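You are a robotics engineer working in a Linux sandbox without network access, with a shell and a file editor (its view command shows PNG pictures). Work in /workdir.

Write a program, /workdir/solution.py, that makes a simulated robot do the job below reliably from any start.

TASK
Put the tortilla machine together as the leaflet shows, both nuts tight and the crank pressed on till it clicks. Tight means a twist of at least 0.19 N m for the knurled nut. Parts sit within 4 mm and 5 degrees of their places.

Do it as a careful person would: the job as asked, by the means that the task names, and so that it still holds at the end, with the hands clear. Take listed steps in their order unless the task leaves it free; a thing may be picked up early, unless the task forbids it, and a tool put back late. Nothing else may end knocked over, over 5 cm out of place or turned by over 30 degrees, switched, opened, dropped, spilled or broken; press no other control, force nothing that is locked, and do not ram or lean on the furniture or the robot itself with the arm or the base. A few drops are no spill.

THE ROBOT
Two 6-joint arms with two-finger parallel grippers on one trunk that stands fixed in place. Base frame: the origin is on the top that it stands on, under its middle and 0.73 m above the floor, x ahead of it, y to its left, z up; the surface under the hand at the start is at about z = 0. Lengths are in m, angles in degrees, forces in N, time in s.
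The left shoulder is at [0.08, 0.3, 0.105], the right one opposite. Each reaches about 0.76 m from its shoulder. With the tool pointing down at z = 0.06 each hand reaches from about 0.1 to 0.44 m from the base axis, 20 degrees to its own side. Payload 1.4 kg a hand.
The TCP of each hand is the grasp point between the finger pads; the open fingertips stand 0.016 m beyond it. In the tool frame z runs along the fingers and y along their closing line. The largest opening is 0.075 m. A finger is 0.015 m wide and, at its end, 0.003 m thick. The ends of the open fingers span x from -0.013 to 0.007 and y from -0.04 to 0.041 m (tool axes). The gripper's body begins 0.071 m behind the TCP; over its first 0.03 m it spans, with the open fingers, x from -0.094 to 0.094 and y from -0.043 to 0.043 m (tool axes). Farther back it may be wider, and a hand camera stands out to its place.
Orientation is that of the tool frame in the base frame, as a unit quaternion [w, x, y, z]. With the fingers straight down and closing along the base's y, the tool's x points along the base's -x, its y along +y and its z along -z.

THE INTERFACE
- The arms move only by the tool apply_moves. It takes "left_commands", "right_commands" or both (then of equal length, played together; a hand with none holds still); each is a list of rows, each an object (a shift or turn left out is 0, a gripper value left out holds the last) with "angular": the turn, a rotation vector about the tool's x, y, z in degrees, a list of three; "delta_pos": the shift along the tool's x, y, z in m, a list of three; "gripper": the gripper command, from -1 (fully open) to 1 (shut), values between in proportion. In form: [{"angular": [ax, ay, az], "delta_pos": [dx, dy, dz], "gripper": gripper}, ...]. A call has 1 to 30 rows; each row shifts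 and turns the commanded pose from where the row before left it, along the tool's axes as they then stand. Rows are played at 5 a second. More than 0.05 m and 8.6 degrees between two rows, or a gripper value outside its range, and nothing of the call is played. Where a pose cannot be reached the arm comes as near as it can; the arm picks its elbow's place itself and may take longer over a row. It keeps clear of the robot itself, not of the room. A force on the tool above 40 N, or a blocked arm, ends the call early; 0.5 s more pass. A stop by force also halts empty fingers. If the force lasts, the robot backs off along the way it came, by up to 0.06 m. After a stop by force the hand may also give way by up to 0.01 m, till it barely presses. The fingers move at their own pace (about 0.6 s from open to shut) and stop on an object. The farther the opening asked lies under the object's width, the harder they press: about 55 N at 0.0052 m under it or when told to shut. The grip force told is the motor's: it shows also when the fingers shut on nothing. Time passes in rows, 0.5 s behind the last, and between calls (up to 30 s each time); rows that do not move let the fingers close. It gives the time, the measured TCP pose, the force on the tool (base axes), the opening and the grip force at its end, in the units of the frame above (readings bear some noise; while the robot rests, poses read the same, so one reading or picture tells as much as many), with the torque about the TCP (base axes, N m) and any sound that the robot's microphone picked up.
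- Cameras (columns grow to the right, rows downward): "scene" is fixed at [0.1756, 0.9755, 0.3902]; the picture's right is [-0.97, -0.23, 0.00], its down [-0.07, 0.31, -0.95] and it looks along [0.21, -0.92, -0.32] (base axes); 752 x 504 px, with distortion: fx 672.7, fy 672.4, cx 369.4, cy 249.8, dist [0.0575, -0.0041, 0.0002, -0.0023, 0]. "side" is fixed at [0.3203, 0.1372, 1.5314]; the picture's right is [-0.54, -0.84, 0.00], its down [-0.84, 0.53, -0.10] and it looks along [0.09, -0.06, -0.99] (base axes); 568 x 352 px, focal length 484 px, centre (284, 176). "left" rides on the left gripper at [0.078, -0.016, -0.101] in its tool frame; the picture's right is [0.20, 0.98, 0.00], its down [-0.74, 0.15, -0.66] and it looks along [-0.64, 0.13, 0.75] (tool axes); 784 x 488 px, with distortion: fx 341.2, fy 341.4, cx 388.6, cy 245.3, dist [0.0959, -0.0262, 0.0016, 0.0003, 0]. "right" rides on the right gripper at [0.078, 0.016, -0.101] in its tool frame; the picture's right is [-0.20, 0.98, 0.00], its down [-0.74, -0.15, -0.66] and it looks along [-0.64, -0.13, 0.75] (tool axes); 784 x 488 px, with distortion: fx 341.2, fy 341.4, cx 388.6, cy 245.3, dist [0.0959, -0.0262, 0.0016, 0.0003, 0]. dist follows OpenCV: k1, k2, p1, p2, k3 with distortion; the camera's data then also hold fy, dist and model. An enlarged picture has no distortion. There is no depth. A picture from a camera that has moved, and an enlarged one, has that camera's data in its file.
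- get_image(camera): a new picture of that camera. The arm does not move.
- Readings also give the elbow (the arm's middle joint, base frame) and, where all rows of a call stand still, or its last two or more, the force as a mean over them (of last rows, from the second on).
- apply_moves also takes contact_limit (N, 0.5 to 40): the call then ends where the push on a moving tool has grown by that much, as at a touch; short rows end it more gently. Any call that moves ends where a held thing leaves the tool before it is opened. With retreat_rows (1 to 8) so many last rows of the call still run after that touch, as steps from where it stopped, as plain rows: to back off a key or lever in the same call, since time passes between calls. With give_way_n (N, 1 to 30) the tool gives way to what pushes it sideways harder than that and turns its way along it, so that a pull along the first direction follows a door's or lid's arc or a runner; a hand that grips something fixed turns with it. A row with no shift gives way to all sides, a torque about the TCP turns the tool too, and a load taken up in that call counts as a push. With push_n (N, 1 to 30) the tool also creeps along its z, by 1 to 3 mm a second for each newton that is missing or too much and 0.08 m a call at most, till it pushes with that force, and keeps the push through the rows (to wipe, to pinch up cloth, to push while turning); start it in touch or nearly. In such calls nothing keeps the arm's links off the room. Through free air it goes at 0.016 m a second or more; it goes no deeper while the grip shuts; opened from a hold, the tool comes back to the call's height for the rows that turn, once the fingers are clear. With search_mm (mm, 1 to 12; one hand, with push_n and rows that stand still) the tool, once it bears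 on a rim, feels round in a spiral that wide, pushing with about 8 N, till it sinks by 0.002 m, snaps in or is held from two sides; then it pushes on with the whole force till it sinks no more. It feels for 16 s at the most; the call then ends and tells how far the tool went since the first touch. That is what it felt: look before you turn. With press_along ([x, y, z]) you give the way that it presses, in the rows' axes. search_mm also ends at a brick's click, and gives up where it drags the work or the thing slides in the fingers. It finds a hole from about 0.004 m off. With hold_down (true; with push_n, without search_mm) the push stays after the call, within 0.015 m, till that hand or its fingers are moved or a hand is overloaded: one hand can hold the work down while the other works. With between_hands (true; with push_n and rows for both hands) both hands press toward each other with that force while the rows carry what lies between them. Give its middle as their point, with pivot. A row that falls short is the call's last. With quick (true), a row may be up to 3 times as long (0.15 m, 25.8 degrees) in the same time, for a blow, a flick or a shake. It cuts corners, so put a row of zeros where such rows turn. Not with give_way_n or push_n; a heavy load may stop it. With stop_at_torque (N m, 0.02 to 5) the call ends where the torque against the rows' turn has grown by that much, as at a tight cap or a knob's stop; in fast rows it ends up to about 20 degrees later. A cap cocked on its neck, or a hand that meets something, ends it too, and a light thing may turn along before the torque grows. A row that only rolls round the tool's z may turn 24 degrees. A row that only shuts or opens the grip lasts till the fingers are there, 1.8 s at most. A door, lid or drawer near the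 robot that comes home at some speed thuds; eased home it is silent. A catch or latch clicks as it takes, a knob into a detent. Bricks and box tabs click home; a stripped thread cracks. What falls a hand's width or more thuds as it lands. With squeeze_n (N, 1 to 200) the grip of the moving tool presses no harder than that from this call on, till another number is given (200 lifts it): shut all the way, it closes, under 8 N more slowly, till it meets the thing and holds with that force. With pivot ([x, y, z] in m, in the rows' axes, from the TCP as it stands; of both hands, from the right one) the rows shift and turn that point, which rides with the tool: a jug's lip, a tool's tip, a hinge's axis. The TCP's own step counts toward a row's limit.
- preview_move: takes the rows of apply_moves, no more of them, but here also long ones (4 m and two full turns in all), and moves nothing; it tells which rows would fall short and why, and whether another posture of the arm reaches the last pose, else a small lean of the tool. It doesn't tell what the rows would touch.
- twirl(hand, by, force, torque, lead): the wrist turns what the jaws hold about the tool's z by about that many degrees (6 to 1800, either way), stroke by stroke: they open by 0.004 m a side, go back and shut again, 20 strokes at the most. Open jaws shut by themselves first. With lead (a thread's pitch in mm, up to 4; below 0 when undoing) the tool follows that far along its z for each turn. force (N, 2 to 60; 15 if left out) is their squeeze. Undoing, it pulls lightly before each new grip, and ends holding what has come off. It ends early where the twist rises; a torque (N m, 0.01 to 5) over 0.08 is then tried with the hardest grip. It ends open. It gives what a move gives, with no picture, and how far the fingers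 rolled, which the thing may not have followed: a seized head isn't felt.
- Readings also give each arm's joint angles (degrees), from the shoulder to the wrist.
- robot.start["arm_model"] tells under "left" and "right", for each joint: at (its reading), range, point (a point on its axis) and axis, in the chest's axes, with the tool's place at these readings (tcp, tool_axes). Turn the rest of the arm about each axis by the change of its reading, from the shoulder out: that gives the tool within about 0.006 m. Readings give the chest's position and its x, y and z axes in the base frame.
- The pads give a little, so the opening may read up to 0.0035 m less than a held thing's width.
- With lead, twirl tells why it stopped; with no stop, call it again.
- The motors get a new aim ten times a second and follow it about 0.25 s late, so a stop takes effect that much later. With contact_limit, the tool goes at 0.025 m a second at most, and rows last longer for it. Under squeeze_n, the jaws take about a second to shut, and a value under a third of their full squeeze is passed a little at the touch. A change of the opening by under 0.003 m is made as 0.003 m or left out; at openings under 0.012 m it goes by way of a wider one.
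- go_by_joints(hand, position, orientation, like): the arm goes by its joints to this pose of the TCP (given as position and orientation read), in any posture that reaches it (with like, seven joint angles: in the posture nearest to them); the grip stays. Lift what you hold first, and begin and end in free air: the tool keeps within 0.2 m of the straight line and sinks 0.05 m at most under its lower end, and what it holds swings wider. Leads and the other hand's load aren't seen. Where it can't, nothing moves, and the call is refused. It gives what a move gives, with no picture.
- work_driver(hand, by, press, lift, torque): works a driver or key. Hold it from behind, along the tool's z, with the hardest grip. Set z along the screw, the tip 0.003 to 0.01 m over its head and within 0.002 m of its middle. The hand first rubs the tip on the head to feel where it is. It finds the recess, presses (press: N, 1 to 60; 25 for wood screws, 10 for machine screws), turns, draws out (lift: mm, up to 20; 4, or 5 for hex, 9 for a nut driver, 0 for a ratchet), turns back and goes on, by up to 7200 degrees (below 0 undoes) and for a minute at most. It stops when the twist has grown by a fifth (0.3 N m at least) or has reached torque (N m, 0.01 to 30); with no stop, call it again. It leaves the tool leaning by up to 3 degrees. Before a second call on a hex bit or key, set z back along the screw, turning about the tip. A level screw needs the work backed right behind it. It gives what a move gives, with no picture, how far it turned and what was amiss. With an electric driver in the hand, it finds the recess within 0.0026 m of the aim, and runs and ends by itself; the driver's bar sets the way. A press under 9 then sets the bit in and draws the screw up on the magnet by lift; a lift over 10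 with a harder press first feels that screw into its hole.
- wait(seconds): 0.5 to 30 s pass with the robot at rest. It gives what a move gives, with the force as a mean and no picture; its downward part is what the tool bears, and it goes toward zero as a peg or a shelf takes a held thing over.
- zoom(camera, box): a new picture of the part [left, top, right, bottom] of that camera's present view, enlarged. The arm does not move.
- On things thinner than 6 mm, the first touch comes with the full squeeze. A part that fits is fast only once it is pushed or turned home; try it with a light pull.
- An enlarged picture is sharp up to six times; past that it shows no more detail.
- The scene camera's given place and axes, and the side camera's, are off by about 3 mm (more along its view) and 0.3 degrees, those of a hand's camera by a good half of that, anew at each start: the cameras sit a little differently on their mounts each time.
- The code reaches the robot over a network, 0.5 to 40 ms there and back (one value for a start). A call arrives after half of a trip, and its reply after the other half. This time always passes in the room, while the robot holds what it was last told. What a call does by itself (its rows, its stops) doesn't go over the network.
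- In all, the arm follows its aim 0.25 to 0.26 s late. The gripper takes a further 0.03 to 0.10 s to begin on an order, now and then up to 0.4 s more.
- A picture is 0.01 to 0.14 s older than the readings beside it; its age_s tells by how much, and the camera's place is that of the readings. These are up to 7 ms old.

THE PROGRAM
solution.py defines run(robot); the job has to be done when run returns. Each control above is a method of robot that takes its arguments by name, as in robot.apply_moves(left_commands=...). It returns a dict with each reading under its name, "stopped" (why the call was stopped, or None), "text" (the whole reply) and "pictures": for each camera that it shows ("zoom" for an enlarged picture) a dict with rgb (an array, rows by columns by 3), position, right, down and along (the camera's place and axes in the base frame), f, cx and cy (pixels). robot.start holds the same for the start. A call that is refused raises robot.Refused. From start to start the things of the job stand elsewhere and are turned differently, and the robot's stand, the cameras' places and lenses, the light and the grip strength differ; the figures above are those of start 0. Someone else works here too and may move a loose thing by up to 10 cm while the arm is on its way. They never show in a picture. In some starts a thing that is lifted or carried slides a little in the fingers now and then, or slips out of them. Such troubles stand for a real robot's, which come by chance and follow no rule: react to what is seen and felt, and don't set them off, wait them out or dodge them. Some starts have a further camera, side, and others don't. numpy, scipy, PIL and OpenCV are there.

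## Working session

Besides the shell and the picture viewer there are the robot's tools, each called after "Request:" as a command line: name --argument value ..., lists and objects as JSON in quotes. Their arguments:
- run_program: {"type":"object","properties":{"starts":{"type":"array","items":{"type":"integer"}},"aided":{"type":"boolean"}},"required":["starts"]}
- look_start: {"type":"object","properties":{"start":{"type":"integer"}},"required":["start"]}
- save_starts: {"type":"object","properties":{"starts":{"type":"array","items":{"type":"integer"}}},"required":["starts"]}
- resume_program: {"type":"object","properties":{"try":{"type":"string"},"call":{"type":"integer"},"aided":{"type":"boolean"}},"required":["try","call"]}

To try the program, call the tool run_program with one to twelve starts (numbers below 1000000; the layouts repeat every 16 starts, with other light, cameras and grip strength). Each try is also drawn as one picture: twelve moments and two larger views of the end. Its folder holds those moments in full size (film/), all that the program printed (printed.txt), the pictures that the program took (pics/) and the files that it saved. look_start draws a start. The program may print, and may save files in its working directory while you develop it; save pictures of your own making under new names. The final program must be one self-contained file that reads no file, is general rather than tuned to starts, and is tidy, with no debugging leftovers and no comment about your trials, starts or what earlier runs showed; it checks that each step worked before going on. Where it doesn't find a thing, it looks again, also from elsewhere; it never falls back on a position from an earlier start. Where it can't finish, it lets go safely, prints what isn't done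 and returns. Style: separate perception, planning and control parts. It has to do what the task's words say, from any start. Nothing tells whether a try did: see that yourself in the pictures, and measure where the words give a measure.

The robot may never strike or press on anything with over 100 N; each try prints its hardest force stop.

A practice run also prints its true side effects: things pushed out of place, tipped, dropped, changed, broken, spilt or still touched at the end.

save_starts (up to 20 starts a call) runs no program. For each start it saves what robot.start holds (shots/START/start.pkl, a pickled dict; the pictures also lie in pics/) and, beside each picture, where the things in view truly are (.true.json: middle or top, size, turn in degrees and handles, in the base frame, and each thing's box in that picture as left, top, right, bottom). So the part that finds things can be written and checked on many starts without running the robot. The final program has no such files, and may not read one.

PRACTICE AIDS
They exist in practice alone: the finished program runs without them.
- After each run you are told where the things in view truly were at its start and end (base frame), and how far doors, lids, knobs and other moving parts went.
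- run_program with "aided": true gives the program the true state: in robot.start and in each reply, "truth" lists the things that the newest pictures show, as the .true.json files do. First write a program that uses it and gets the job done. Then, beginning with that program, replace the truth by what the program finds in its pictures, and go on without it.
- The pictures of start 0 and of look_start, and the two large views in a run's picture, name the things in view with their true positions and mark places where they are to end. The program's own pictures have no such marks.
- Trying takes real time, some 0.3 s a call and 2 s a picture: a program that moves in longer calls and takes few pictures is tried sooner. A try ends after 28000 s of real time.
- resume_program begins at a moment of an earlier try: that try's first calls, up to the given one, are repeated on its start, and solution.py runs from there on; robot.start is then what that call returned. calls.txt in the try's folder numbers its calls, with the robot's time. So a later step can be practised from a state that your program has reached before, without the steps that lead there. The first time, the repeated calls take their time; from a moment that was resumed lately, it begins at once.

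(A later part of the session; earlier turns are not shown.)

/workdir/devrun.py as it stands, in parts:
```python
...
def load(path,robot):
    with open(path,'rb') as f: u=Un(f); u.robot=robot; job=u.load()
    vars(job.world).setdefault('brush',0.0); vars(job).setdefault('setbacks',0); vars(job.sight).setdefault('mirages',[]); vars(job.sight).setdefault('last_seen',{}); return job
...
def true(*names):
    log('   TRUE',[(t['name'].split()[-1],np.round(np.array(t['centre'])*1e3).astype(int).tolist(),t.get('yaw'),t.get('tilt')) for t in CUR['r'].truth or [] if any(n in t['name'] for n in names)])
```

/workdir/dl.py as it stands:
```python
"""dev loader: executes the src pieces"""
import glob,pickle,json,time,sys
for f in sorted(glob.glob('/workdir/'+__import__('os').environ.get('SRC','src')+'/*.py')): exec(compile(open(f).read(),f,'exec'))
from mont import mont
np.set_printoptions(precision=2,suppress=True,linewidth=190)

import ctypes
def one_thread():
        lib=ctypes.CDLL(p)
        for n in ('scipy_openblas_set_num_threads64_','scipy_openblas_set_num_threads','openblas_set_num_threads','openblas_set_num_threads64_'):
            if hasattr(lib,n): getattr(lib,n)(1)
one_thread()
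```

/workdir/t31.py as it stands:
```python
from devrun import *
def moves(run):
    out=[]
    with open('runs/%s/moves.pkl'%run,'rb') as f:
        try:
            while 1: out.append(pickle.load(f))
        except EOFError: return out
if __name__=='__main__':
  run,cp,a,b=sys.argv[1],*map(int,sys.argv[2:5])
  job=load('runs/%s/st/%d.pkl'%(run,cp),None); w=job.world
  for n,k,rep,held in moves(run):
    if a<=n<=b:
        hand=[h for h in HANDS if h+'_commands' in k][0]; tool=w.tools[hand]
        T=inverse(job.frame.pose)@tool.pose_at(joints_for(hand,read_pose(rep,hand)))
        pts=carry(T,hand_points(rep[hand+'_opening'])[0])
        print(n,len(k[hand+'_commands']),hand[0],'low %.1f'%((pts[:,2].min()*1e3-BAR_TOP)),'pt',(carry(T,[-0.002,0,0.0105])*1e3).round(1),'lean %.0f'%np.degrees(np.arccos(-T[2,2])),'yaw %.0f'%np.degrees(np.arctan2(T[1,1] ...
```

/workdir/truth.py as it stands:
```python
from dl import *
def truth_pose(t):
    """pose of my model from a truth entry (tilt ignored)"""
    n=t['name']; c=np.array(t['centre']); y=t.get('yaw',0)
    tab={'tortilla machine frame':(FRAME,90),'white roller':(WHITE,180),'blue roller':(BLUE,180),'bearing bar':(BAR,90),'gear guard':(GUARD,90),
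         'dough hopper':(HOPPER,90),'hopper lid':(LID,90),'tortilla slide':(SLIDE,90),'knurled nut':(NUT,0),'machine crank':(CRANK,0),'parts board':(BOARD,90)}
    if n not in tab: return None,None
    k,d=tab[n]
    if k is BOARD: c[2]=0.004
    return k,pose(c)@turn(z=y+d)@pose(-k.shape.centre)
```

```bash
cd /workdir && cat devrun.py replay.py; cat runs/047_start385/printed.txt | tail -30; ls runs/047_start385 runs/047_start385/st; wc -l runs/047_start385/log.txt
```

```text
"""dev harness: logging, overlays, checkpoints"""
import os,io,traceback
from devtools import *
import dl
KINDS={('K',n):k for n,k in vars(dl).items() if isinstance(k,Kind)}
class Pk(pickle.Pickler):
    def persistent_id(s,o):
        if isinstance(o,Kind): return [n for n,k in KINDS.items() if k is o][0] if o in KINDS.values() else ('S',o.name)
        if isinstance(o,Proxy): return ('R','')
class Un(pickle.Unpickler):
    def persistent_load(s,p):
        p=tuple(p)
        return s.robot if p[0]=='R' else KINDS[p] if p[0]=='K' else [k for k in STORED.values() if k.name==p[1]][0]
class Proxy:
    def __init__(s,r): s.r=r; s.n=0; s.start=r.start; s.Refused=r.Refused; s.t=0; s.truth=None
    def __getattr__(s,name):
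        f=getattr(s.r,name)
        def g(**k):
            s.n+=1; rep=f(**k); s.t=rep.get('t',s.t)
            if name=='apply_moves':
                with open('moves.pkl','ab') as fh: pickle.dump((s.n,k,{a:b for a,b in rep.items() if a not in('pictures','truth')},[t.kind.name for t in CUR['job'].world.things if isinstance(t.parent,Tool)]),fh)
            if rep.get('truth') and name in('get_image',): s.truth=rep['truth']
            if any(w in rep.get('text','').lower() for w in('click','sound','thud','crack','hear')): log('SOUND',[l for l in rep['text'].split('\n') if any(w in l.lower() for w in('click','sound','thud','crack','hear'))])
            if s.t>CUR.get('limit',3000): raise SystemError('time limit')
            if rep.get('stopped'): log('STOP',name,rep['stopped'])
            for key in rep:
                if key not in SEEN and not key.startswith(('left_','right_','left j','right j')): log('KEY',key,rep[key])
            return rep
        return g
CUR={}; SEEN={'head pan, tilt','stops so far','taken','t','pictures','text','stopped','truth','chest position','chest axes'}
def log(*a):
    r=CUR.get('r'); line='[%d %.0fs] '%(r.n,r.t) if r else ''
    with open('log.txt','a') as f: print(line+' '.join(map(str,a)),file=f)
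def mm(T): t=to_twist(T); return '(%.1f %.1f %.1f|%.1f %.1f %.1f)'%(*t[:3]*1e3,*np.degrees(t[3:]))
def sig(C): d=np.sqrt(np.diag(C)); return 's(%.1f %.1f %.1f|%.1f %.1f %.1f)'%(*d[:3]*1e3,*np.degrees(d[3:]))
def wrap(cls,name,before=None,after=None):
    f=getattr(cls,name)
    def g(s,*a,**k):
        if before: before(s,*a,**k)
        out=f(s,*a,**k)
        if after: after(s,out,*a,**k)
        return out
    setattr(cls,name,g)
def after_track_all(s,out,hand,view,sought=None,slack=None):
    if 'r' not in CUR: return
    r=CUR['r']
    if r.n!=CUR.get('lastpic'):
        CUR['lastpic']=r.n; os.makedirs('ov',exist_ok=True); cv2.imwrite('ov/%04d.jpg'%r.n,world_overlay(s.world,hand,view),[1,88])
    if sought is not None:
        w=s.world; fr=w.all(FRAME)[0]
        log(' look',hand[0],sought.kind.name,'merit %.2f'%out.merit,'' if out.taken else 'NOT TAKEN','moved',mm(inverse(CUR['before'])@w.between(fr,sought)[0]),'at',mm(w.between(fr,sought)[0]),sig(w.doubt(fr,sought)),CUR.get('fm',''))
def before_track_all(s,hand,view,sought=None,slack=None):
    CUR['fm']=-1
    if sought is not None: CUR['before']=s.world.between(s.world.all(FRAME)[0],sought)[0]
def after_track(s,out,hand,view,thing,slack=None,loose=None):
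    CUR['last']=out
def after_anchor(s,out,*a): CUR['fm']='-' if out is None else '%s %.2f/%.0f'%(out.kind.name[:4],CUR['last'].merit,CUR['last'].length)
wrap(Sight,'anchor',None,after_anchor)
wrap(Sight,'track_all',before_track_all,after_track_all); wrap(Sight,'track',None,after_track)
wrap(Hands,'set_fingers',None,lambda s,out,hand,o,**k:log(' fingers',hand[0],'%.1f -> %.1f'%(o*1e3,out*1e3),'F',s.reply[hand+'_gripper_force']))
def force(s,hand): return np.round(s.hands.reply.get(hand+'_contact_force'),0)
wrap(Worker,'lower',None,lambda s,out,thing,seat,grasp,a,b:log(' lower %.1f->%.1f: %.1f'%(a*1e3,b*1e3,out*1e3),force(s,grasp.hand)))
wrap(Worker,'wiggle',None,lambda s,out,thing,seat,grasp,h:log(' wiggle',out))
def after_approach(s,g,thing,seat,grips=None,choose=None):
    if g is None: log('approach: no grasp'); return
    log('approach',seat.name,g.hand,'c%.1f rel%.1f w%.1f'%(g.cost,g.release*1e3,g.grip.width*1e3),mm(g.grip.place),'' if g.meeting is None else 'MEETING '+mm(g.meeting))
wrap(Worker,'approach',None,after_approach)
wrap(Job,'attempt',None,lambda s,out,seat:(log('DONE' if seat.done else 'FAILED',seat.name,mm(seat.part.place) if seat.part else ''),save(s,seat.name)))
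wrap(Worker,'sweep',lambda s,*a:log('sweep',[k.name for k in s.sight.missing()]),lambda s,out,*a:log('swept; missing',[k.name for k in s.sight.missing()]))
wrap(Worker,'search',lambda s,near,*a:log('search',np.round(near*1e3),[k.name for k in s.sight.missing()]),lambda s,out,near,*a:log('searched; missing',[k.name for k in s.sight.missing()]))
wrap(Worker,'press',None,lambda s,out,thing,seat,grasp:log(' pressed',mm(s.world.between(s.frame,thing)[0])))
wrap(Job,'screw_down',None,lambda s,out,seat,bar,**k:log('screwed',[mm(b.lie()) for b in s.seats[2:4]]))
_mf=dl.misfit
def _misfit(*a):
    out=_mf(*a); log(' misfit %.2f'%(out*1e3)); return out
dl.misfit=_misfit
wrap(Worker,'look_again',lambda s,t:log('look again',t.kind.name))
wrap(Job,'slacken',None,lambda s,out,seat:log('slackened'))
wrap(Job,'inspect',None,lambda s,out:[log(' final',seat.name,seat.done,mm(inverse(seat.home)@seat.lie())) for seat in s.seats])
def after_survey(job,out):
    s=int(os.getcwd().split('start')[-1].split('_')[0])%16
    fy=[t for t in truth_list(s) if 'frame' in t['name']][0]['centre'][1]; log('survey',compare(job.world,truth_list(s)),'rack',None if job.world.rack is None else ((job.world.rack[:2,3]-[0.819,fy-0.365])*1e3).round()); save(job,'survey')
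wrap(Worker,'survey',None,after_survey)
wrap(Job,'straighten',lambda s,seat,aside:log('straighten from',mm(seat.lie()),'to %.1f'%(aside*1e3)),lambda s,out,seat,aside:log('straightened',mm(seat.lie())))
wrap(Worker,'nudge',lambda s,t,seat,g:log(' nudge from',mm(s.world.between(s.frame,t)[0])),lambda s,out,t,seat,g:log(' nudged to',mm(s.world.between(s.frame,t)[0]),force(s,g.hand)))
wrap(Strokes,'pull_tight',None,lambda s,out:log('pull_tight',out))
wrap(Worker,'post_lookout',None,lambda s,out,hand,thing:log(' lookout',out,np.round(s.world.tools[hand].q)))
def after_send(s,out,hand,rows,**k):
    if 'stop_at_torque' in k and not k.get('quick'): log(' pull',len(rows),out,s.reply[hand+'_wrist_torque'],'q6 %.1f'%s.world.tools[hand].q[5],'%.1f'%(s.reply[hand+'_opening']*1e3))
    if k.get('quick'): log(' stroke',len(rows),s.reply[hand+'_contact_force'],s.reply[hand+'_wrist_torque'],'%.1f'%(s.reply[hand+'_opening']*1e3),'lag',mm(inverse(forward(hand,s.wish[hand]))@forward(hand,s.world.tools[hand].q)))
wrap(Hands,'send',None,after_send)
import builtins
dl.print=lambda *a:(log('PRINT',*a),builtins.print(*a))
def save(job,tag):
    r=CUR['r']; os.makedirs('st',exist_ok=True); rep=job.hands.reply; job.hands.reply={k:v for k,v in rep.items() if k!='pictures'}
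    with open('st/%d.pkl'%r.n,'wb') as f: Pk(f).dump(job)
    import resource; log('== checkpoint',tag,'cpu %.0f'%time.process_time(),'mem %.0f'%(resource.getrusage(0).ru_maxrss/1e3))
def load(path,robot):
    with open(path,'rb') as f: u=Un(f); u.robot=robot; job=u.load()
    vars(job.world).setdefault('brush',0.0); vars(job).setdefault('setbacks',0); vars(job.sight).setdefault('mirages',[]); vars(job.sight).setdefault('last_seen',{}); return job
def begin(robot,resume=None):
    r=Proxy(robot); CUR['r']=r
    if resume:
        job=load('/workdir/runs/%s/st/%d.pkl'%resume,r); r.n=resume[1]
        fresh=leaflet()
        for a in fresh:
            b=min((b for b in job.seats if b.kind is a.kind),key=lambda b:gap(a.home,b.home)[0]); a.part=b.part; a.done=b.done; a.tries=getattr(b,'tries',0)
        job.seats=fresh; job.unseen=getattr(job,'unseen',None)
    else: job=Job(r)
    CUR['job']=job; return job
def guarded(f):
    def run(robot):
        try: f(robot)
        except Exception: log(traceback.format_exc())
    return run
def true(*names):
    log('   TRUE',[(t['name'].split()[-1],np.round(np.array(t['centre'])*1e3).astype(int).tolist(),t.get('yaw'),t.get('tilt')) for t in CUR['r'].truth or [] if any(n in t['name'] for n in names)])
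"""offline replay of a dev run from a checkpoint: the code gets the recorded replies and pictures"""
from t31 import *
import glob,tempfile
def pictures(run):
    calls=[l.split() for l in open('/workdir/runs/%s/calls.txt'%run)]; ns=[int(c[0]) for c in calls if c[3]=='get_image']
    fs=sorted((f for f in glob.glob('/workdir/runs/%s/pics/*.png'%run) if not os.path.basename(f).startswith('000')),key=lambda f:int(os.path.basename(f).split('_')[0]))
    return dict(zip(ns[-len(fs):],fs))
def picture(f):
    p=json.load(open(f[:-3]+'json')); p['rgb']=cv2.imread(f)[...,::-1].copy(); return p
class End(BaseException): pass
class Fake:
    class Refused(Exception): pass
    def __init__(s,run,n,end):
        s.mv={m[0]:m[2] for m in moves(run)}; s.pics=pictures(run); s.n=n; s.end=end; s.start=None; s.last=s.mv[max(k for k in s.mv if k<=n)]
    def apply_moves(s,**k):
        if s.n+1 in s.mv: s.n+=1; s.last=s.mv[s.n]
        else: s.last=dict(s.last,stopped=None)
        CUR['r'].n=s.n; return s.last
    def get_image(s,camera):
        s.n=min(k for k in s.pics if k>s.n and camera in s.pics[k]); CUR['r'].n=s.n
        if s.n>s.end: raise End
        return {'pictures':{camera:picture(s.pics[s.n])}}
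def replay(run,cp,end,what=None):
    fake=Fake(run,cp,end); os.makedirs('/workdir/runs/rp',exist_ok=True); os.chdir('/workdir/runs/rp')
    for f in ('log.txt','moves.pkl'):
        if os.path.exists(f): os.remove(f)
    job=begin(fake,(run,cp))
    try:
        if what: what(job)
        else: job.assemble()
    except End: pass
    os.chdir('/workdir'); return job
if __name__=='__main__': replay(sys.argv[1],int(sys.argv[2]),int(sys.argv[3]))
nut: the left hand was stopped (stopped in row 6 (left hand): the held thing left the tool; the commanded pose is now the measured one)
nut: the nut cannot be gripped where it seems to lie
nut: there is no place to set the nut down
nut: there is no place to set the nut down
nut: there is no place to set the nut down
nut: there is no place to set the nut down
nut: there is no place to set the nut down
nut: there is no place to set the nut down
there is no place to set the nut down
there is no place to set the nut down
there is no place to set the nut down
runs/047_start385:
calls.txt
film
film.png
log.txt
moves.pkl
ov
pics
printed.txt
solution.py
st

runs/047_start385/st:
126.pkl
154.pkl
231.pkl
241.pkl
275.pkl
276.pkl
277.pkl
278.pkl
279.pkl
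280.pkl
281.pkl
38.pkl
66.pkl
93.pkl
183 runs/047_start385/log.txt
```

```bash
cd /workdir && sed -n '/checkpoint bearing bar/,$p' runs/047_start385/log.txt | grep -v stroke | tail -75 | cut -c1-220
```

```text
[222 413s] KEY stopped in row 4 (left hand) the torque grew by the amount asked; the commanded pose is now the measured one
[222 413s]  pull 30 True [-0.08, -0.05, 0.02] q6 63.3 22.2
[224 417s] STOP apply_moves stopped in row 6 (left hand): the torque grew by the amount asked; the commanded pose is now the measured one
[224 417s] KEY stopped in row 6 (left hand) the torque grew by the amount asked; the commanded pose is now the measured one
[224 417s]  pull 30 True [0.16, 0.06, 0.01] q6 58.9 22.3
[224 417s] pull_tight True
[227 420s]  look l bearing bar merit 0.88  moved (0.1 -0.1 0.0|0.0 -0.0 0.0) at (-0.2 67.6 86.2|-0.2 -0.2 -0.3) s(0.2 0.3 0.2|0.4 0.2 0.4) whit 0.83/481
[229 423s]  look l bearing bar merit 0.87  moved (-0.1 -0.4 0.1|-0.1 0.1 0.1) at (-0.3 67.2 86.4|-0.2 -0.1 -0.2) s(0.2 0.2 0.2|0.4 0.2 0.3) fram 0.76/1228
[231 427s]  look l bearing bar merit 0.86  moved (-0.1 -0.2 0.2|-0.1 0.1 -0.0) at (-0.4 67.1 86.5|-0.3 -0.1 -0.2) s(0.2 0.2 0.1|0.3 0.2 0.2) fram 0.65/1731
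[231 427s] screwed ['(0.2 -69.1 86.4|-0.3 0.2 0.4)', '(-0.4 67.1 86.5|-0.3 -0.1 -0.2)']
[231 427s]  misfit 0.29
[231 427s] DONE nut (-0.2 68.3 113.7|0.5 0.2 14.7)
[231 427s] == checkpoint nut cpu 79 mem 326
[233 432s]  look l nut merit 0.90  moved (0.0 -0.2 0.3|-0.0 0.0 -0.5) at (20.3 167.2 7.8|0.1 -0.3 1.5) s(0.2 0.2 0.2|0.5 0.4 2.7) fram 0.68/2180
[235 433s]  look l nut merit 0.88  moved (0.1 -0.1 0.1|-0.0 0.0 -0.7) at (20.4 167.2 7.9|0.1 -0.3 0.8) s(0.2 0.2 0.2|0.4 0.4 2.5) bear 0.69/278
[235 433s] approach nut left c1.4 rel0.0 w24.8 (-4.1 3.7 19.2|57.7 150.3 -10.2) 
[238 438s]  fingers l 0.0 -> 23.8 F 54.2
[240 440s]  look l nut merit 0.87  moved (-0.9 -1.3 0.7|-0.1 0.3 0.1) at (17.7 166.5 35.4|-0.1 0.0 0.9) s(0.6 0.5 0.4|0.9 0.9 1.2) fram 0.63/2098
[241 443s] STOP apply_moves stopped in row 6 (left hand): the held thing left the tool; the commanded pose is now the measured one
[241 443s] KEY stopped in row 6 (left hand) the held thing left the tool; the commanded pose is now the measured one
[241 443s] PRINT nut: the left hand was stopped (stopped in row 6 (left hand): the held thing left the tool; the commanded pose is now the measured one)
[241 443s] FAILED nut 
[241 443s] == checkpoint nut cpu 82 mem 326
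[242 444s]  fingers l 0.0 -> 0.0 F 39.0
[242 444s] search [370. 157. 110.] ['nut']
[256 470s] searched; missing []
[256 470s] approach: no grasp
[256 470s] approach: no grasp
[256 470s] look again nut
[257 483s]  lookout True [30. -2. 95. 68. 75. -0.]
[258 483s]  look l nut merit 0.81  moved (0.8 -0.1 1.0|-0.8 -0.4 -0.4) at (4.3 122.6 18.6|-125.1 80.4 26.9) s(1.5 0.5 1.4|1.5 1.5 5.6) fram 0.63/1574
[260 491s]  lookout True [60. -3. 95. 68. 90. 60.]
[261 491s]  look r nut merit 0.57  moved (-1.7 0.3 -1.7|-0.5 0.0 -0.6) at (3.3 122.8 20.9|-125.8 79.7 27.1) s(0.6 0.4 0.6|1.5 1.4 5.5) fram 0.62/1260
[261 491s] approach: no grasp
[264 502s]  look l nut merit 0.80  moved (1.3 -0.4 1.1|0.9 0.6 0.3) at (4.2 122.6 19.4|-125.3 80.3 25.9) s(0.3 0.2 0.4|1.1 1.0 4.3) fram 0.64/1057
[266 504s]  look l nut merit 0.80  moved (-0.2 0.1 -0.1|0.3 -0.1 -0.4) at (4.1 122.7 19.6|-125.2 79.7 25.6) s(0.2 0.2 0.3|0.9 0.8 3.4) fram 0.65/1192
[266 504s] approach nut left c16.2 rel0.0 w24.8 (-7.5 -4.3 0.1|-13.1 48.8 28.1) MEETING (240.4 -6.9 230.5|-5.4 101.4 -106.7)
[270 512s]  fingers l 0.0 -> 23.6 F 53.8
[272 513s]  look l nut merit 0.82  moved (-0.3 -0.4 0.7|0.8 -0.6 0.2) at (4.0 121.3 44.5|-124.0 79.7 25.3) s(0.3 0.3 0.5|0.9 0.9 1.1) nut 0.82/655
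[275 522s]  look l nut merit 0.76  moved (-1.6 0.7 -0.0|-0.1 -0.1 0.3) at (-86.7 -39.8 225.6|-5.2 101.4 -105.9) s(0.5 0.4 0.8|0.8 0.8 1.1) bear 0.83/648
[275 522s] approach: no grasp
[275 522s] PRINT nut: the nut cannot be gripped where it seems to lie
[275 522s] FAILED nut 
[275 522s] == checkpoint nut cpu 107 mem 326
[276 524s]  fingers l 0.0 -> 23.6 F 54.3
[276 524s] PRINT nut: there is no place to set the nut down
[276 524s] FAILED nut 
[276 524s] == checkpoint nut cpu 108 mem 326
[277 526s]  fingers l 0.0 -> 23.6 F 54.0
[277 526s] PRINT nut: there is no place to set the nut down
[277 526s] FAILED nut 
[277 526s] == checkpoint nut cpu 110 mem 326
[278 529s]  fingers l 0.0 -> 23.6 F 54.6
[278 529s] PRINT nut: there is no place to set the nut down
[278 529s] FAILED nut 
[278 529s] == checkpoint nut cpu 112 mem 326
[279 532s]  fingers l 0.0 -> 23.6 F 54.2
[279 532s] PRINT nut: there is no place to set the nut down
[279 532s] FAILED nut 
[279 532s] == checkpoint nut cpu 113 mem 326
[280 534s]  fingers l 0.0 -> 23.6 F 54.6
[280 534s] PRINT nut: there is no place to set the nut down
[280 534s] FAILED nut 
[280 534s] == checkpoint nut cpu 115 mem 326
[281 537s]  fingers l 0.0 -> 23.6 F 54.6
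[281 537s] PRINT nut: there is no place to set the nut down
[281 537s] FAILED nut 
[281 537s] == checkpoint nut cpu 117 mem 326
[282 539s]  fingers l 0.0 -> 23.6 F 53.5
[282 539s] PRINT there is no place to set the nut down
[283 542s]  fingers l 0.0 -> 23.6 F 54.2
[283 542s] PRINT there is no place to set the nut down
[284 545s]  fingers l 0.0 -> 23.6 F 53.9
[284 545s] PRINT there is no place to set the nut down
[286 551s] UNDONE ['nut', 'gear guard', 'hopper', 'lid', 'slide', 'crank']
```

```bash
cd /workdir && grep -v stroke runs/047_start367/log.txt | (head -8; echo ...; tail -45) | cut -c1-400
```

```text
[38 49s] sweep ['nut']
[71 120s] swept; missing ['nut']
[71 120s] survey frame [1 2 0] 0; whit [-1  1  0] 0; blue [-1  1  0] 0; bar [ 0  2 -1] 1; bar [1 2 0] 10; guard [ 0  3 -1] 1; hopper [ 3  4 -2] 0; lid [ 6  3 -2] 1; slide [2 3 0] 1; nut [-91  43   3] 1 !!!; nut [ 1  1 -2] 1; crank [ 4  3 -1] 1; board [0 1 0] 1; board [ 2  3 -1] 1 rack [-5.  4.]
[71 120s] == checkpoint survey cpu 82 mem 379
[74 145s]  look l white roller merit 0.79  moved (-0.0 -0.0 0.2|-0.0 -0.0 -0.0) at (54.4 345.2 34.9|0.2 -0.0 0.6) s(0.2 0.1 0.1|0.1 0.3 0.1) -
[76 146s]  look l white roller merit 0.77  moved (-0.0 -0.0 0.0|-0.0 0.0 -0.0) at (54.4 345.2 34.9|0.2 -0.0 0.6) s(0.2 0.1 0.1|0.1 0.3 0.1) -
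[76 146s] approach white roller left c0.2 rel0.0 w46.0 (-0.8 7.8 4.0|117.4 115.2 2.0) 
[80 154s]  fingers l 0.0 -> 45.6 F 49.9
...
[355 693s] FAILED nut 
[355 693s] == checkpoint nut cpu 163 mem 379
[355 693s] search [329. -16.  -0.] ['nut']
[371 737s] sweep ['nut']
[393 774s] swept; missing ['nut']
[393 774s] searched; missing ['nut']
[393 774s] PRINT nut: no nut is to be seen
[393 774s] FAILED nut 
[393 774s] == checkpoint nut cpu 185 mem 379
[393 774s] search [328. -16.  -0.] ['nut']
[409 819s] sweep ['nut']
[431 855s] swept; missing ['nut']
[431 855s] searched; missing ['nut']
[431 855s] PRINT nut: no nut is to be seen
[431 855s] FAILED nut 
[431 855s] == checkpoint nut cpu 207 mem 379
[431 855s] search [328. -16.  -0.] ['nut']
[447 903s] sweep ['nut']
[469 943s] swept; missing ['nut']
[469 943s] searched; missing ['nut']
[469 943s] PRINT nut: no nut is to be seen
[469 943s] FAILED nut 
[469 943s] == checkpoint nut cpu 229 mem 379
[469 943s] search [327. -17.  -0.] ['nut']
[487 1011s] sweep ['nut']
[509 1047s] swept; missing ['nut']
[509 1047s] searched; missing ['nut']
[509 1047s] PRINT nut: no nut is to be seen
[509 1047s] FAILED nut 
[509 1047s] == checkpoint nut cpu 251 mem 379
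[509 1047s] search [327. -17.  -0.] ['nut']
[529 1120s] sweep ['nut']
[551 1157s] swept; missing ['nut']
[551 1157s] searched; missing ['nut']
[551 1157s] PRINT nut: no nut is to be seen
[551 1157s] FAILED nut 
[551 1157s] == checkpoint nut cpu 276 mem 379
[551 1157s] search [328. -17.  -0.] ['nut']
[567 1209s] sweep ['nut']
[590 1251s] swept; missing ['nut']
[590 1251s] searched; missing ['nut']
[590 1251s] PRINT nut: no nut is to be seen
[590 1251s] FAILED nut 
[590 1251s] == checkpoint nut cpu 301 mem 379
[592 1266s] UNDONE ['nut', 'gear guard', 'hopper', 'lid', 'slide', 'crank']
```

```bash
cd /workdir && cat devtools.py | head -80; cat crop.py; ls runs/047_start367/pics | head -50 | tr '\n' ' '; python - <<'E'
import json,glob
for f in sorted(glob.glob('/workdir/shots/367/pics/*.true.json'))[:2]:
    for t in json.load(open(f)):
        if 'nut' in t['name'] or 'board' in t['name']: print(f[-25:],t)
E
```

```text
from truth import *
def overlay(view,items,rot=True):
    """items: (shape, place in camera, colour)"""
    im=view.rgb[...,::-1].copy(); S=16
    for shape,place,col in items:
        ch=facing_edges(shape,inverse(place)[:3,3]); ch=ch[in_sight(view,shape,place,shape.points[ch],())]
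        for p in view.pixels(carry(place,shape.points[ch])):
            cv2.circle(im,(int(p[0]*S),int(p[1]*S)),8,col,-1,cv2.LINE_AA,4)
    return im[::-1,::-1].copy() if rot else im
def world_overlay(world,hand,view):
    back=inverse(world.cameras[hand].pose)
    return overlay(view,[(t.kind.shape,back@t.pose,(0,255,0)) for t in world.things]+[(gripper_shape(world.tools[hand].opening),back@world.tools[hand].pose,(0,255,255))])
def compare(world,tr):
    items=[truth_pose(t) for t in tr]; out=[]
    for k,T in items:
        if k is None: continue
        c=[t for t in world.all(k)]
        if not c: out.append('%s MISSING'%k.name); continue
        d=lambda t:carry(t.pose,k.shape.centre)-carry(T,k.shape.centre)
        t=min(c,key=lambda t:np.linalg.norm(d(t)))
        out.append('%s %s %.0f'%(k.name.split()[-1] if 'roller' not in k.name else k.name[:4],(d(t)*1e3).round().astype(int),gap(nearest_twin(k,T,t.pose),t.pose)[1])+(' !!!' if np.linalg.norm(d(t))>0.015 else ''))
    return '; '.join(out)
def truth_list(s):
    T={}
    for f in glob.glob(f'/workdir/shots/{s%16}/pics/*.true.json'):
        j=json.load(open(f)); j=j['things'] if isinstance(j,dict) else j
        for t in j:
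            if 'centre' in t: T[t['name'],tuple(t['centre'])]=t
    out=list(T.values())
    if s%16==14 and sum(t['name']=='knurled nut' for t in out)<2: out.append({'name':'knurled nut','centre':[0.289,0.1,0.016],'yaw':0})
    return out
def survey_log(s): return pickle.load(open(glob.glob(f'/workdir/runs/01[45]_start{s}/log.pkl')[0],'rb'))
"""crop.py run call:x0,y0,x1,y1[:o] ... (coordinates as in the overlay; o = overlay instead of raw)"""
import sys,cv2,numpy as np,glob,os
def pictures(run):
    calls=[l.split() for l in open('/workdir/runs/%s/calls.txt'%run)]; ns=[int(c[0]) for c in calls if c[3]=='get_image']
    fs=sorted((f for f in glob.glob('/workdir/runs/%s/pics/*.png'%run) if not os.path.basename(f).startswith('000')),key=lambda f:int(os.path.basename(f).split('_')[0]))
    return dict(zip(ns[-len(fs):],fs))
ims=[]; box=None
for a in sys.argv[1:]:
    if '_start' in a or a=='rp': run=a; continue
    f,*b=a.split(':')
    if b and ',' in b[0]: box=list(map(int,b[0].split(',')))
    x0,y0,x1,y1=box
    im=(cv2.imread('runs/%s/ov/%04d.jpg'%(run,int(f))) if 'o' in b else cv2.imread(pictures(run)[int(f)])[::-1,::-1])[y0:y1,x0:x1]
    s=min(500/im.shape[1],400/im.shape[0]); im=cv2.resize(im,None,fx=s,fy=s,interpolation=cv2.INTER_CUBIC); cv2.putText(im,f,(5,20),0,0.6,(255,0,255),2); ims.append(im)
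H,W=max(i.shape[0] for i in ims),max(i.shape[1] for i in ims); ims=[np.pad(i,((0,H-i.shape[0]),(0,W-i.shape[1]),(0,0))) for i in ims]
while len(ims)>3 and len(ims)%3: ims.append(ims[0]*0)
cv2.imwrite('v/a.jpg',np.vstack([np.hstack(ims[i:i+3]) for i in range(0,len(ims),3)]))
000_left.json 000_left.png 000_right.json 000_right.png 000_scene.json 000_scene.png 000_side.json 000_side.png 005_left.json 005_left.png 008_left.json 008_left.png 010_left.json 010_left.png 012_left.json 012_left.png 015_left.json 015_left.png 017_left.json 017_left.png 019_left.json 019_left.png 022_left.json 022_left.png 024_left.json 024_left.png 026_right.json 026_right.png 029_right.json 029_right.png 031_right.json 031_right.png 033_right.json 033_right.png 036_right.json 036_right.png 038_right.json 038_right.png 040_right.json 040_right.png 043_right.json 043_right.png 045_right.json 045_right.png 048_left.json 048_left.png 050_left.json 050_left.png 053_left.json 053_left.png Traceback (most recent call last):
  File "<stdin>", line 4, in <module>
TypeError: string indices must be integers, not 'str'
```

View /workdir/runs/047_start367/film.png

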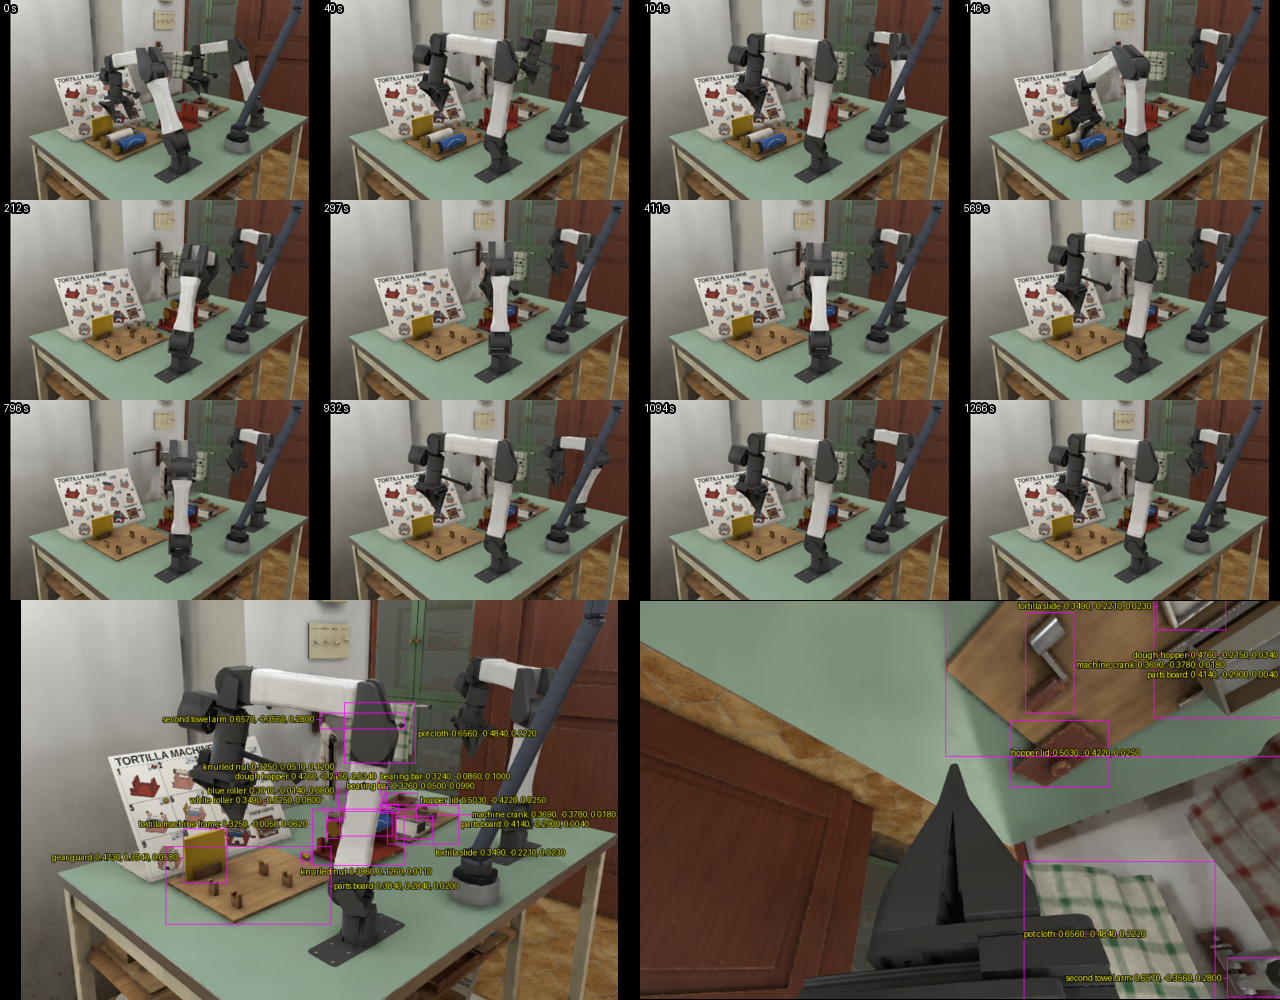

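```bash
cd /workdir && cat t49.py; cat t50.py | head -40; python - <<'E'
import json,glob
for f in sorted(glob.glob('/workdir/shots/367/pics/*.true.json'))[:4]:
    j=json.load(open(f)); j=j['things'] if isinstance(j,dict) else j
    for t in j:
        if 'nut' in t['name'] or 'lid' in t['name']: print(f[-25:],t)
E
cat runs/047_start367/printed.txt | tail -5; grep -n "search\|swe" runs/047_start367/log.txt | head
```

```text
from t25 import *
import resource
for run in sys.argv[1:]:
    t0=time.process_time()
    s,w,si,shots=offline(run); S=shots[1:9]+shots[10:]
    a=resource.getrusage(0).ru_maxrss/1e3
    si.discover_missing(S); si.discover_rack([shots[0],shots[9]])
    print(run,compare(w,truth_list(s%16)),w.rack[:2,3].round(3),'mem %.0f %.0f cpu %.0f'%(a,resource.getrusage(0).ru_maxrss/1e3,time.process_time()-t0))
    del shots,S,si,w
"""offline: repeat the searches of the drop runs"""
from replay import *
import re,ast
from multiprocessing import Pool
def cases():
    for run in sys.argv[1:]:
        slip=None; true=''
        for l in open('runs/%s/log.txt'%run):
            n=re.match(r'\[(\d+)',l)
            if not n: continue
            n=int(n[1])
            if 'SLIP' in l: slip=(n,l.split('SLIP ')[1].split(' row')[0])
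            if 'CHAOS drop' in l: slip=(n,l.split('CHAOS drop ')[1].split(' (')[0]); true=l.split('CHAOS drop ')[1].strip()
            if 'TRUE' in l: true=l.split('TRUE ')[1].strip()
            if ('checkpoint drop' in l or 'checkpoint toppled' in l) and slip: yield run,slip[0],n,slip[1],true; slip=None
        if run=='029_start66': yield run,260,276,'nut','278 297 16'
EV=[]
wrap(Sight,'refine',None,lambda s,out,shots,kind,g:EV.append('%d:%.2f/%.0f'%(len(shots),out[0],s.hover(kind,out[1])*1e3)))
def one(case):
    EV.clear(); return one_(case)+' EV '+' '.join(EV)
def one_(case):
    run,a,b,name,true=case
    class R: start=None; Refused=Exception
    job=load('runs/%s/st/%d.pkl'%(run,b),Proxy(R)); w=job.world; s=job.sight
    kind=[k for k in WANTED if k.name==name][0]
    if kind not in s.missing(): w.forget(w.all(kind)[-1])
    others=[k for k in s.missing() if k is not kind]
    pics=[(n,f) for n,f in sorted(pictures(run).items()) if a<n<=b]; shots=[]; near=job.last_seen; t0=time.time()
    for count,reach in ((3,.16),(4,.3),(9,1)):
        if not pics: break
        for n,f in pics[:count]:
            hand='left' if 'left' in f else 'right'; p=picture(f); w.follow_picture(hand,p); view=s.view(hand,p); s.track_all(hand,view); shots.append(Shot(s,hand,view))
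        pics=pics[count:]
        s.discover_missing(shots,[np.clip([c-reach,c+reach],*e) for c,e in zip(near,TABLE)])
        if kind not in s.missing(): break
    if kind in s.missing(): return '%s %d %s MISSING true %s'%(run,b,name,true)
    t=w.all(kind)[-1]; seat=[x for x in leaflet() if x.kind is kind][0]; g=choose_grasp(w,t,seat)
    return '%s %d %s (%d shots %.0fs) mid %s tilt %.0f grasp %s true %s'%(run[-4:],b,name,len(shots),time.time()-t0,(carry(t.pose,kind.shape.centre)*1e3).round().astype(int),np.degrees(np.arccos(t.pose[2,2])),g and round(g.cost,1),true[:60])
if __name__=='__main__':
    with Pool(3) as p:
7/pics/000_left.true.json {'name': 'hopper lid', 'centre': [0.503, -0.422, 0.025], 'size': [0.104, 0.076, 0.034], 'yaw': -77.0, 'tilt': 0, 'foot_top_z': [0.008, 0.042]}
7/pics/000_left.true.json {'name': 'tortilla slide', 'centre': [0.349, -0.221, 0.023], 'size': [0.121, 0.124, 0.03], 'yaw': -84.0, 'tilt': 0, 'foot_top_z': [0.008, 0.038]}
7/pics/000_left.true.json {'name': 'knurled nut', 'centre': [0.386, 0.126, 0.011], 'size': [0.025, 0.025, 0.015], 'yaw': -175.0, 'tilt': 57, 'foot_top_z': [-0.007, 0.029], 'box': [4, 18, 64, 81]}
7/pics/000_left.true.json {'name': 'knurled nut', 'centre': [0.294, 0.168, 0.016], 'size': [0.025, 0.025, 0.015], 'yaw': -90.0, 'tilt': 0, 'foot_top_z': [0.008, 0.023]}
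/pics/000_right.true.json {'name': 'hopper lid', 'centre': [0.503, -0.422, 0.025], 'size': [0.104, 0.076, 0.034], 'yaw': -77.0, 'tilt': 0, 'foot_top_z': [0.008, 0.042], 'box': [176, 227, 339, 306]}
/pics/000_right.true.json {'name': 'tortilla slide', 'centre': [0.349, -0.221, 0.023], 'size': [0.121, 0.124, 0.03], 'yaw': -84.0, 'tilt': 0, 'foot_top_z': [0.008, 0.038], 'box': [386, -8, 662, 154]}
/pics/000_right.true.json {'name': 'knurled nut', 'centre': [0.386, 0.126, 0.011], 'size': [0.025, 0.025, 0.015], 'yaw': -175.0, 'tilt': 57, 'foot_top_z': [-0.007, 0.029]}
/pics/000_right.true.json {'name': 'knurled nut', 'centre': [0.294, 0.168, 0.016], 'size': [0.025, 0.025, 0.015], 'yaw': -90.0, 'tilt': 0, 'foot_top_z': [0.008, 0.023]}
/pics/000_scene.true.json {'name': 'hopper lid', 'centre': [0.503, -0.422, 0.025], 'size': [0.104, 0.076, 0.034], 'yaw': -77.0, 'tilt': 0, 'foot_top_z': [0.008, 0.042], 'box': [460, 243, 499, 263]}
/pics/000_scene.true.json {'name': 'tortilla slide', 'centre': [0.349, -0.221, 0.023], 'size': [0.121, 0.124, 0.03], 'yaw': -84.0, 'tilt': 0, 'foot_top_z': [0.008, 0.038], 'box': [460, 272, 518, 301]}
/pics/000_scene.true.json {'name': 'knurled nut', 'centre': [0.386, 0.126, 0.011], 'size': [0.025, 0.025, 0.015], 'yaw': -175.0, 'tilt': 57, 'foot_top_z': [-0.007, 0.029], 'box': [352, 317, 365, 329]}
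/pics/000_scene.true.json {'name': 'knurled nut', 'centre': [0.294, 0.168, 0.016], 'size': [0.025, 0.025, 0.015], 'yaw': -90.0, 'tilt': 0, 'foot_top_z': [0.008, 0.023], 'box': [369, 335, 382, 347]}
7/pics/000_side.true.json {'name': 'hopper lid', 'centre': [0.503, -0.422, 0.025], 'size': [0.104, 0.076, 0.034], 'yaw': -77.0, 'tilt': 0, 'foot_top_z': [0.008, 0.042], 'box': [405, 143, 428, 167]}
7/pics/000_side.true.json {'name': 'tortilla slide', 'centre': [0.349, -0.221, 0.023], 'size': [0.121, 0.124, 0.03], 'yaw': -84.0, 'tilt': 0, 'foot_top_z': [0.008, 0.038], 'box': [324, 176, 366, 215]}
7/pics/000_side.true.json {'name': 'knurled nut', 'centre': [0.386, 0.126, 0.011], 'size': [0.025, 0.025, 0.015], 'yaw': -175.0, 'tilt': 57, 'foot_top_z': [-0.007, 0.029], 'box': [232, 171, 240, 179]}
7/pics/000_side.true.json {'name': 'knurled nut', 'centre': [0.294, 0.168, 0.016], 'size': [0.025, 0.025, 0.015], 'yaw': -90.0, 'tilt': 0, 'foot_top_z': [0.008, 0.023], 'box': [213, 196, 222, 205]}
nut: no nut is to be seen
nut: no nut is to be seen
nut: no nut is to be seen
nut: no nut is to be seen
nut: no nut is to be seen
1:[38 49s] sweep ['nut']
2:[71 120s] swept; missing ['nut']
126:[277 502s] search [327. -15.  -0.] ['nut']
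127:[293 543s] sweep ['nut']
128:[313 579s] swept; missing ['nut']
129:[313 579s] searched; missing ['nut']
133:[313 579s] search [328. -15.  -0.] ['nut']
134:[333 652s] sweep ['nut']
135:[355 693s] swept; missing ['nut']
136:[355 693s] searched; missing ['nut']
```

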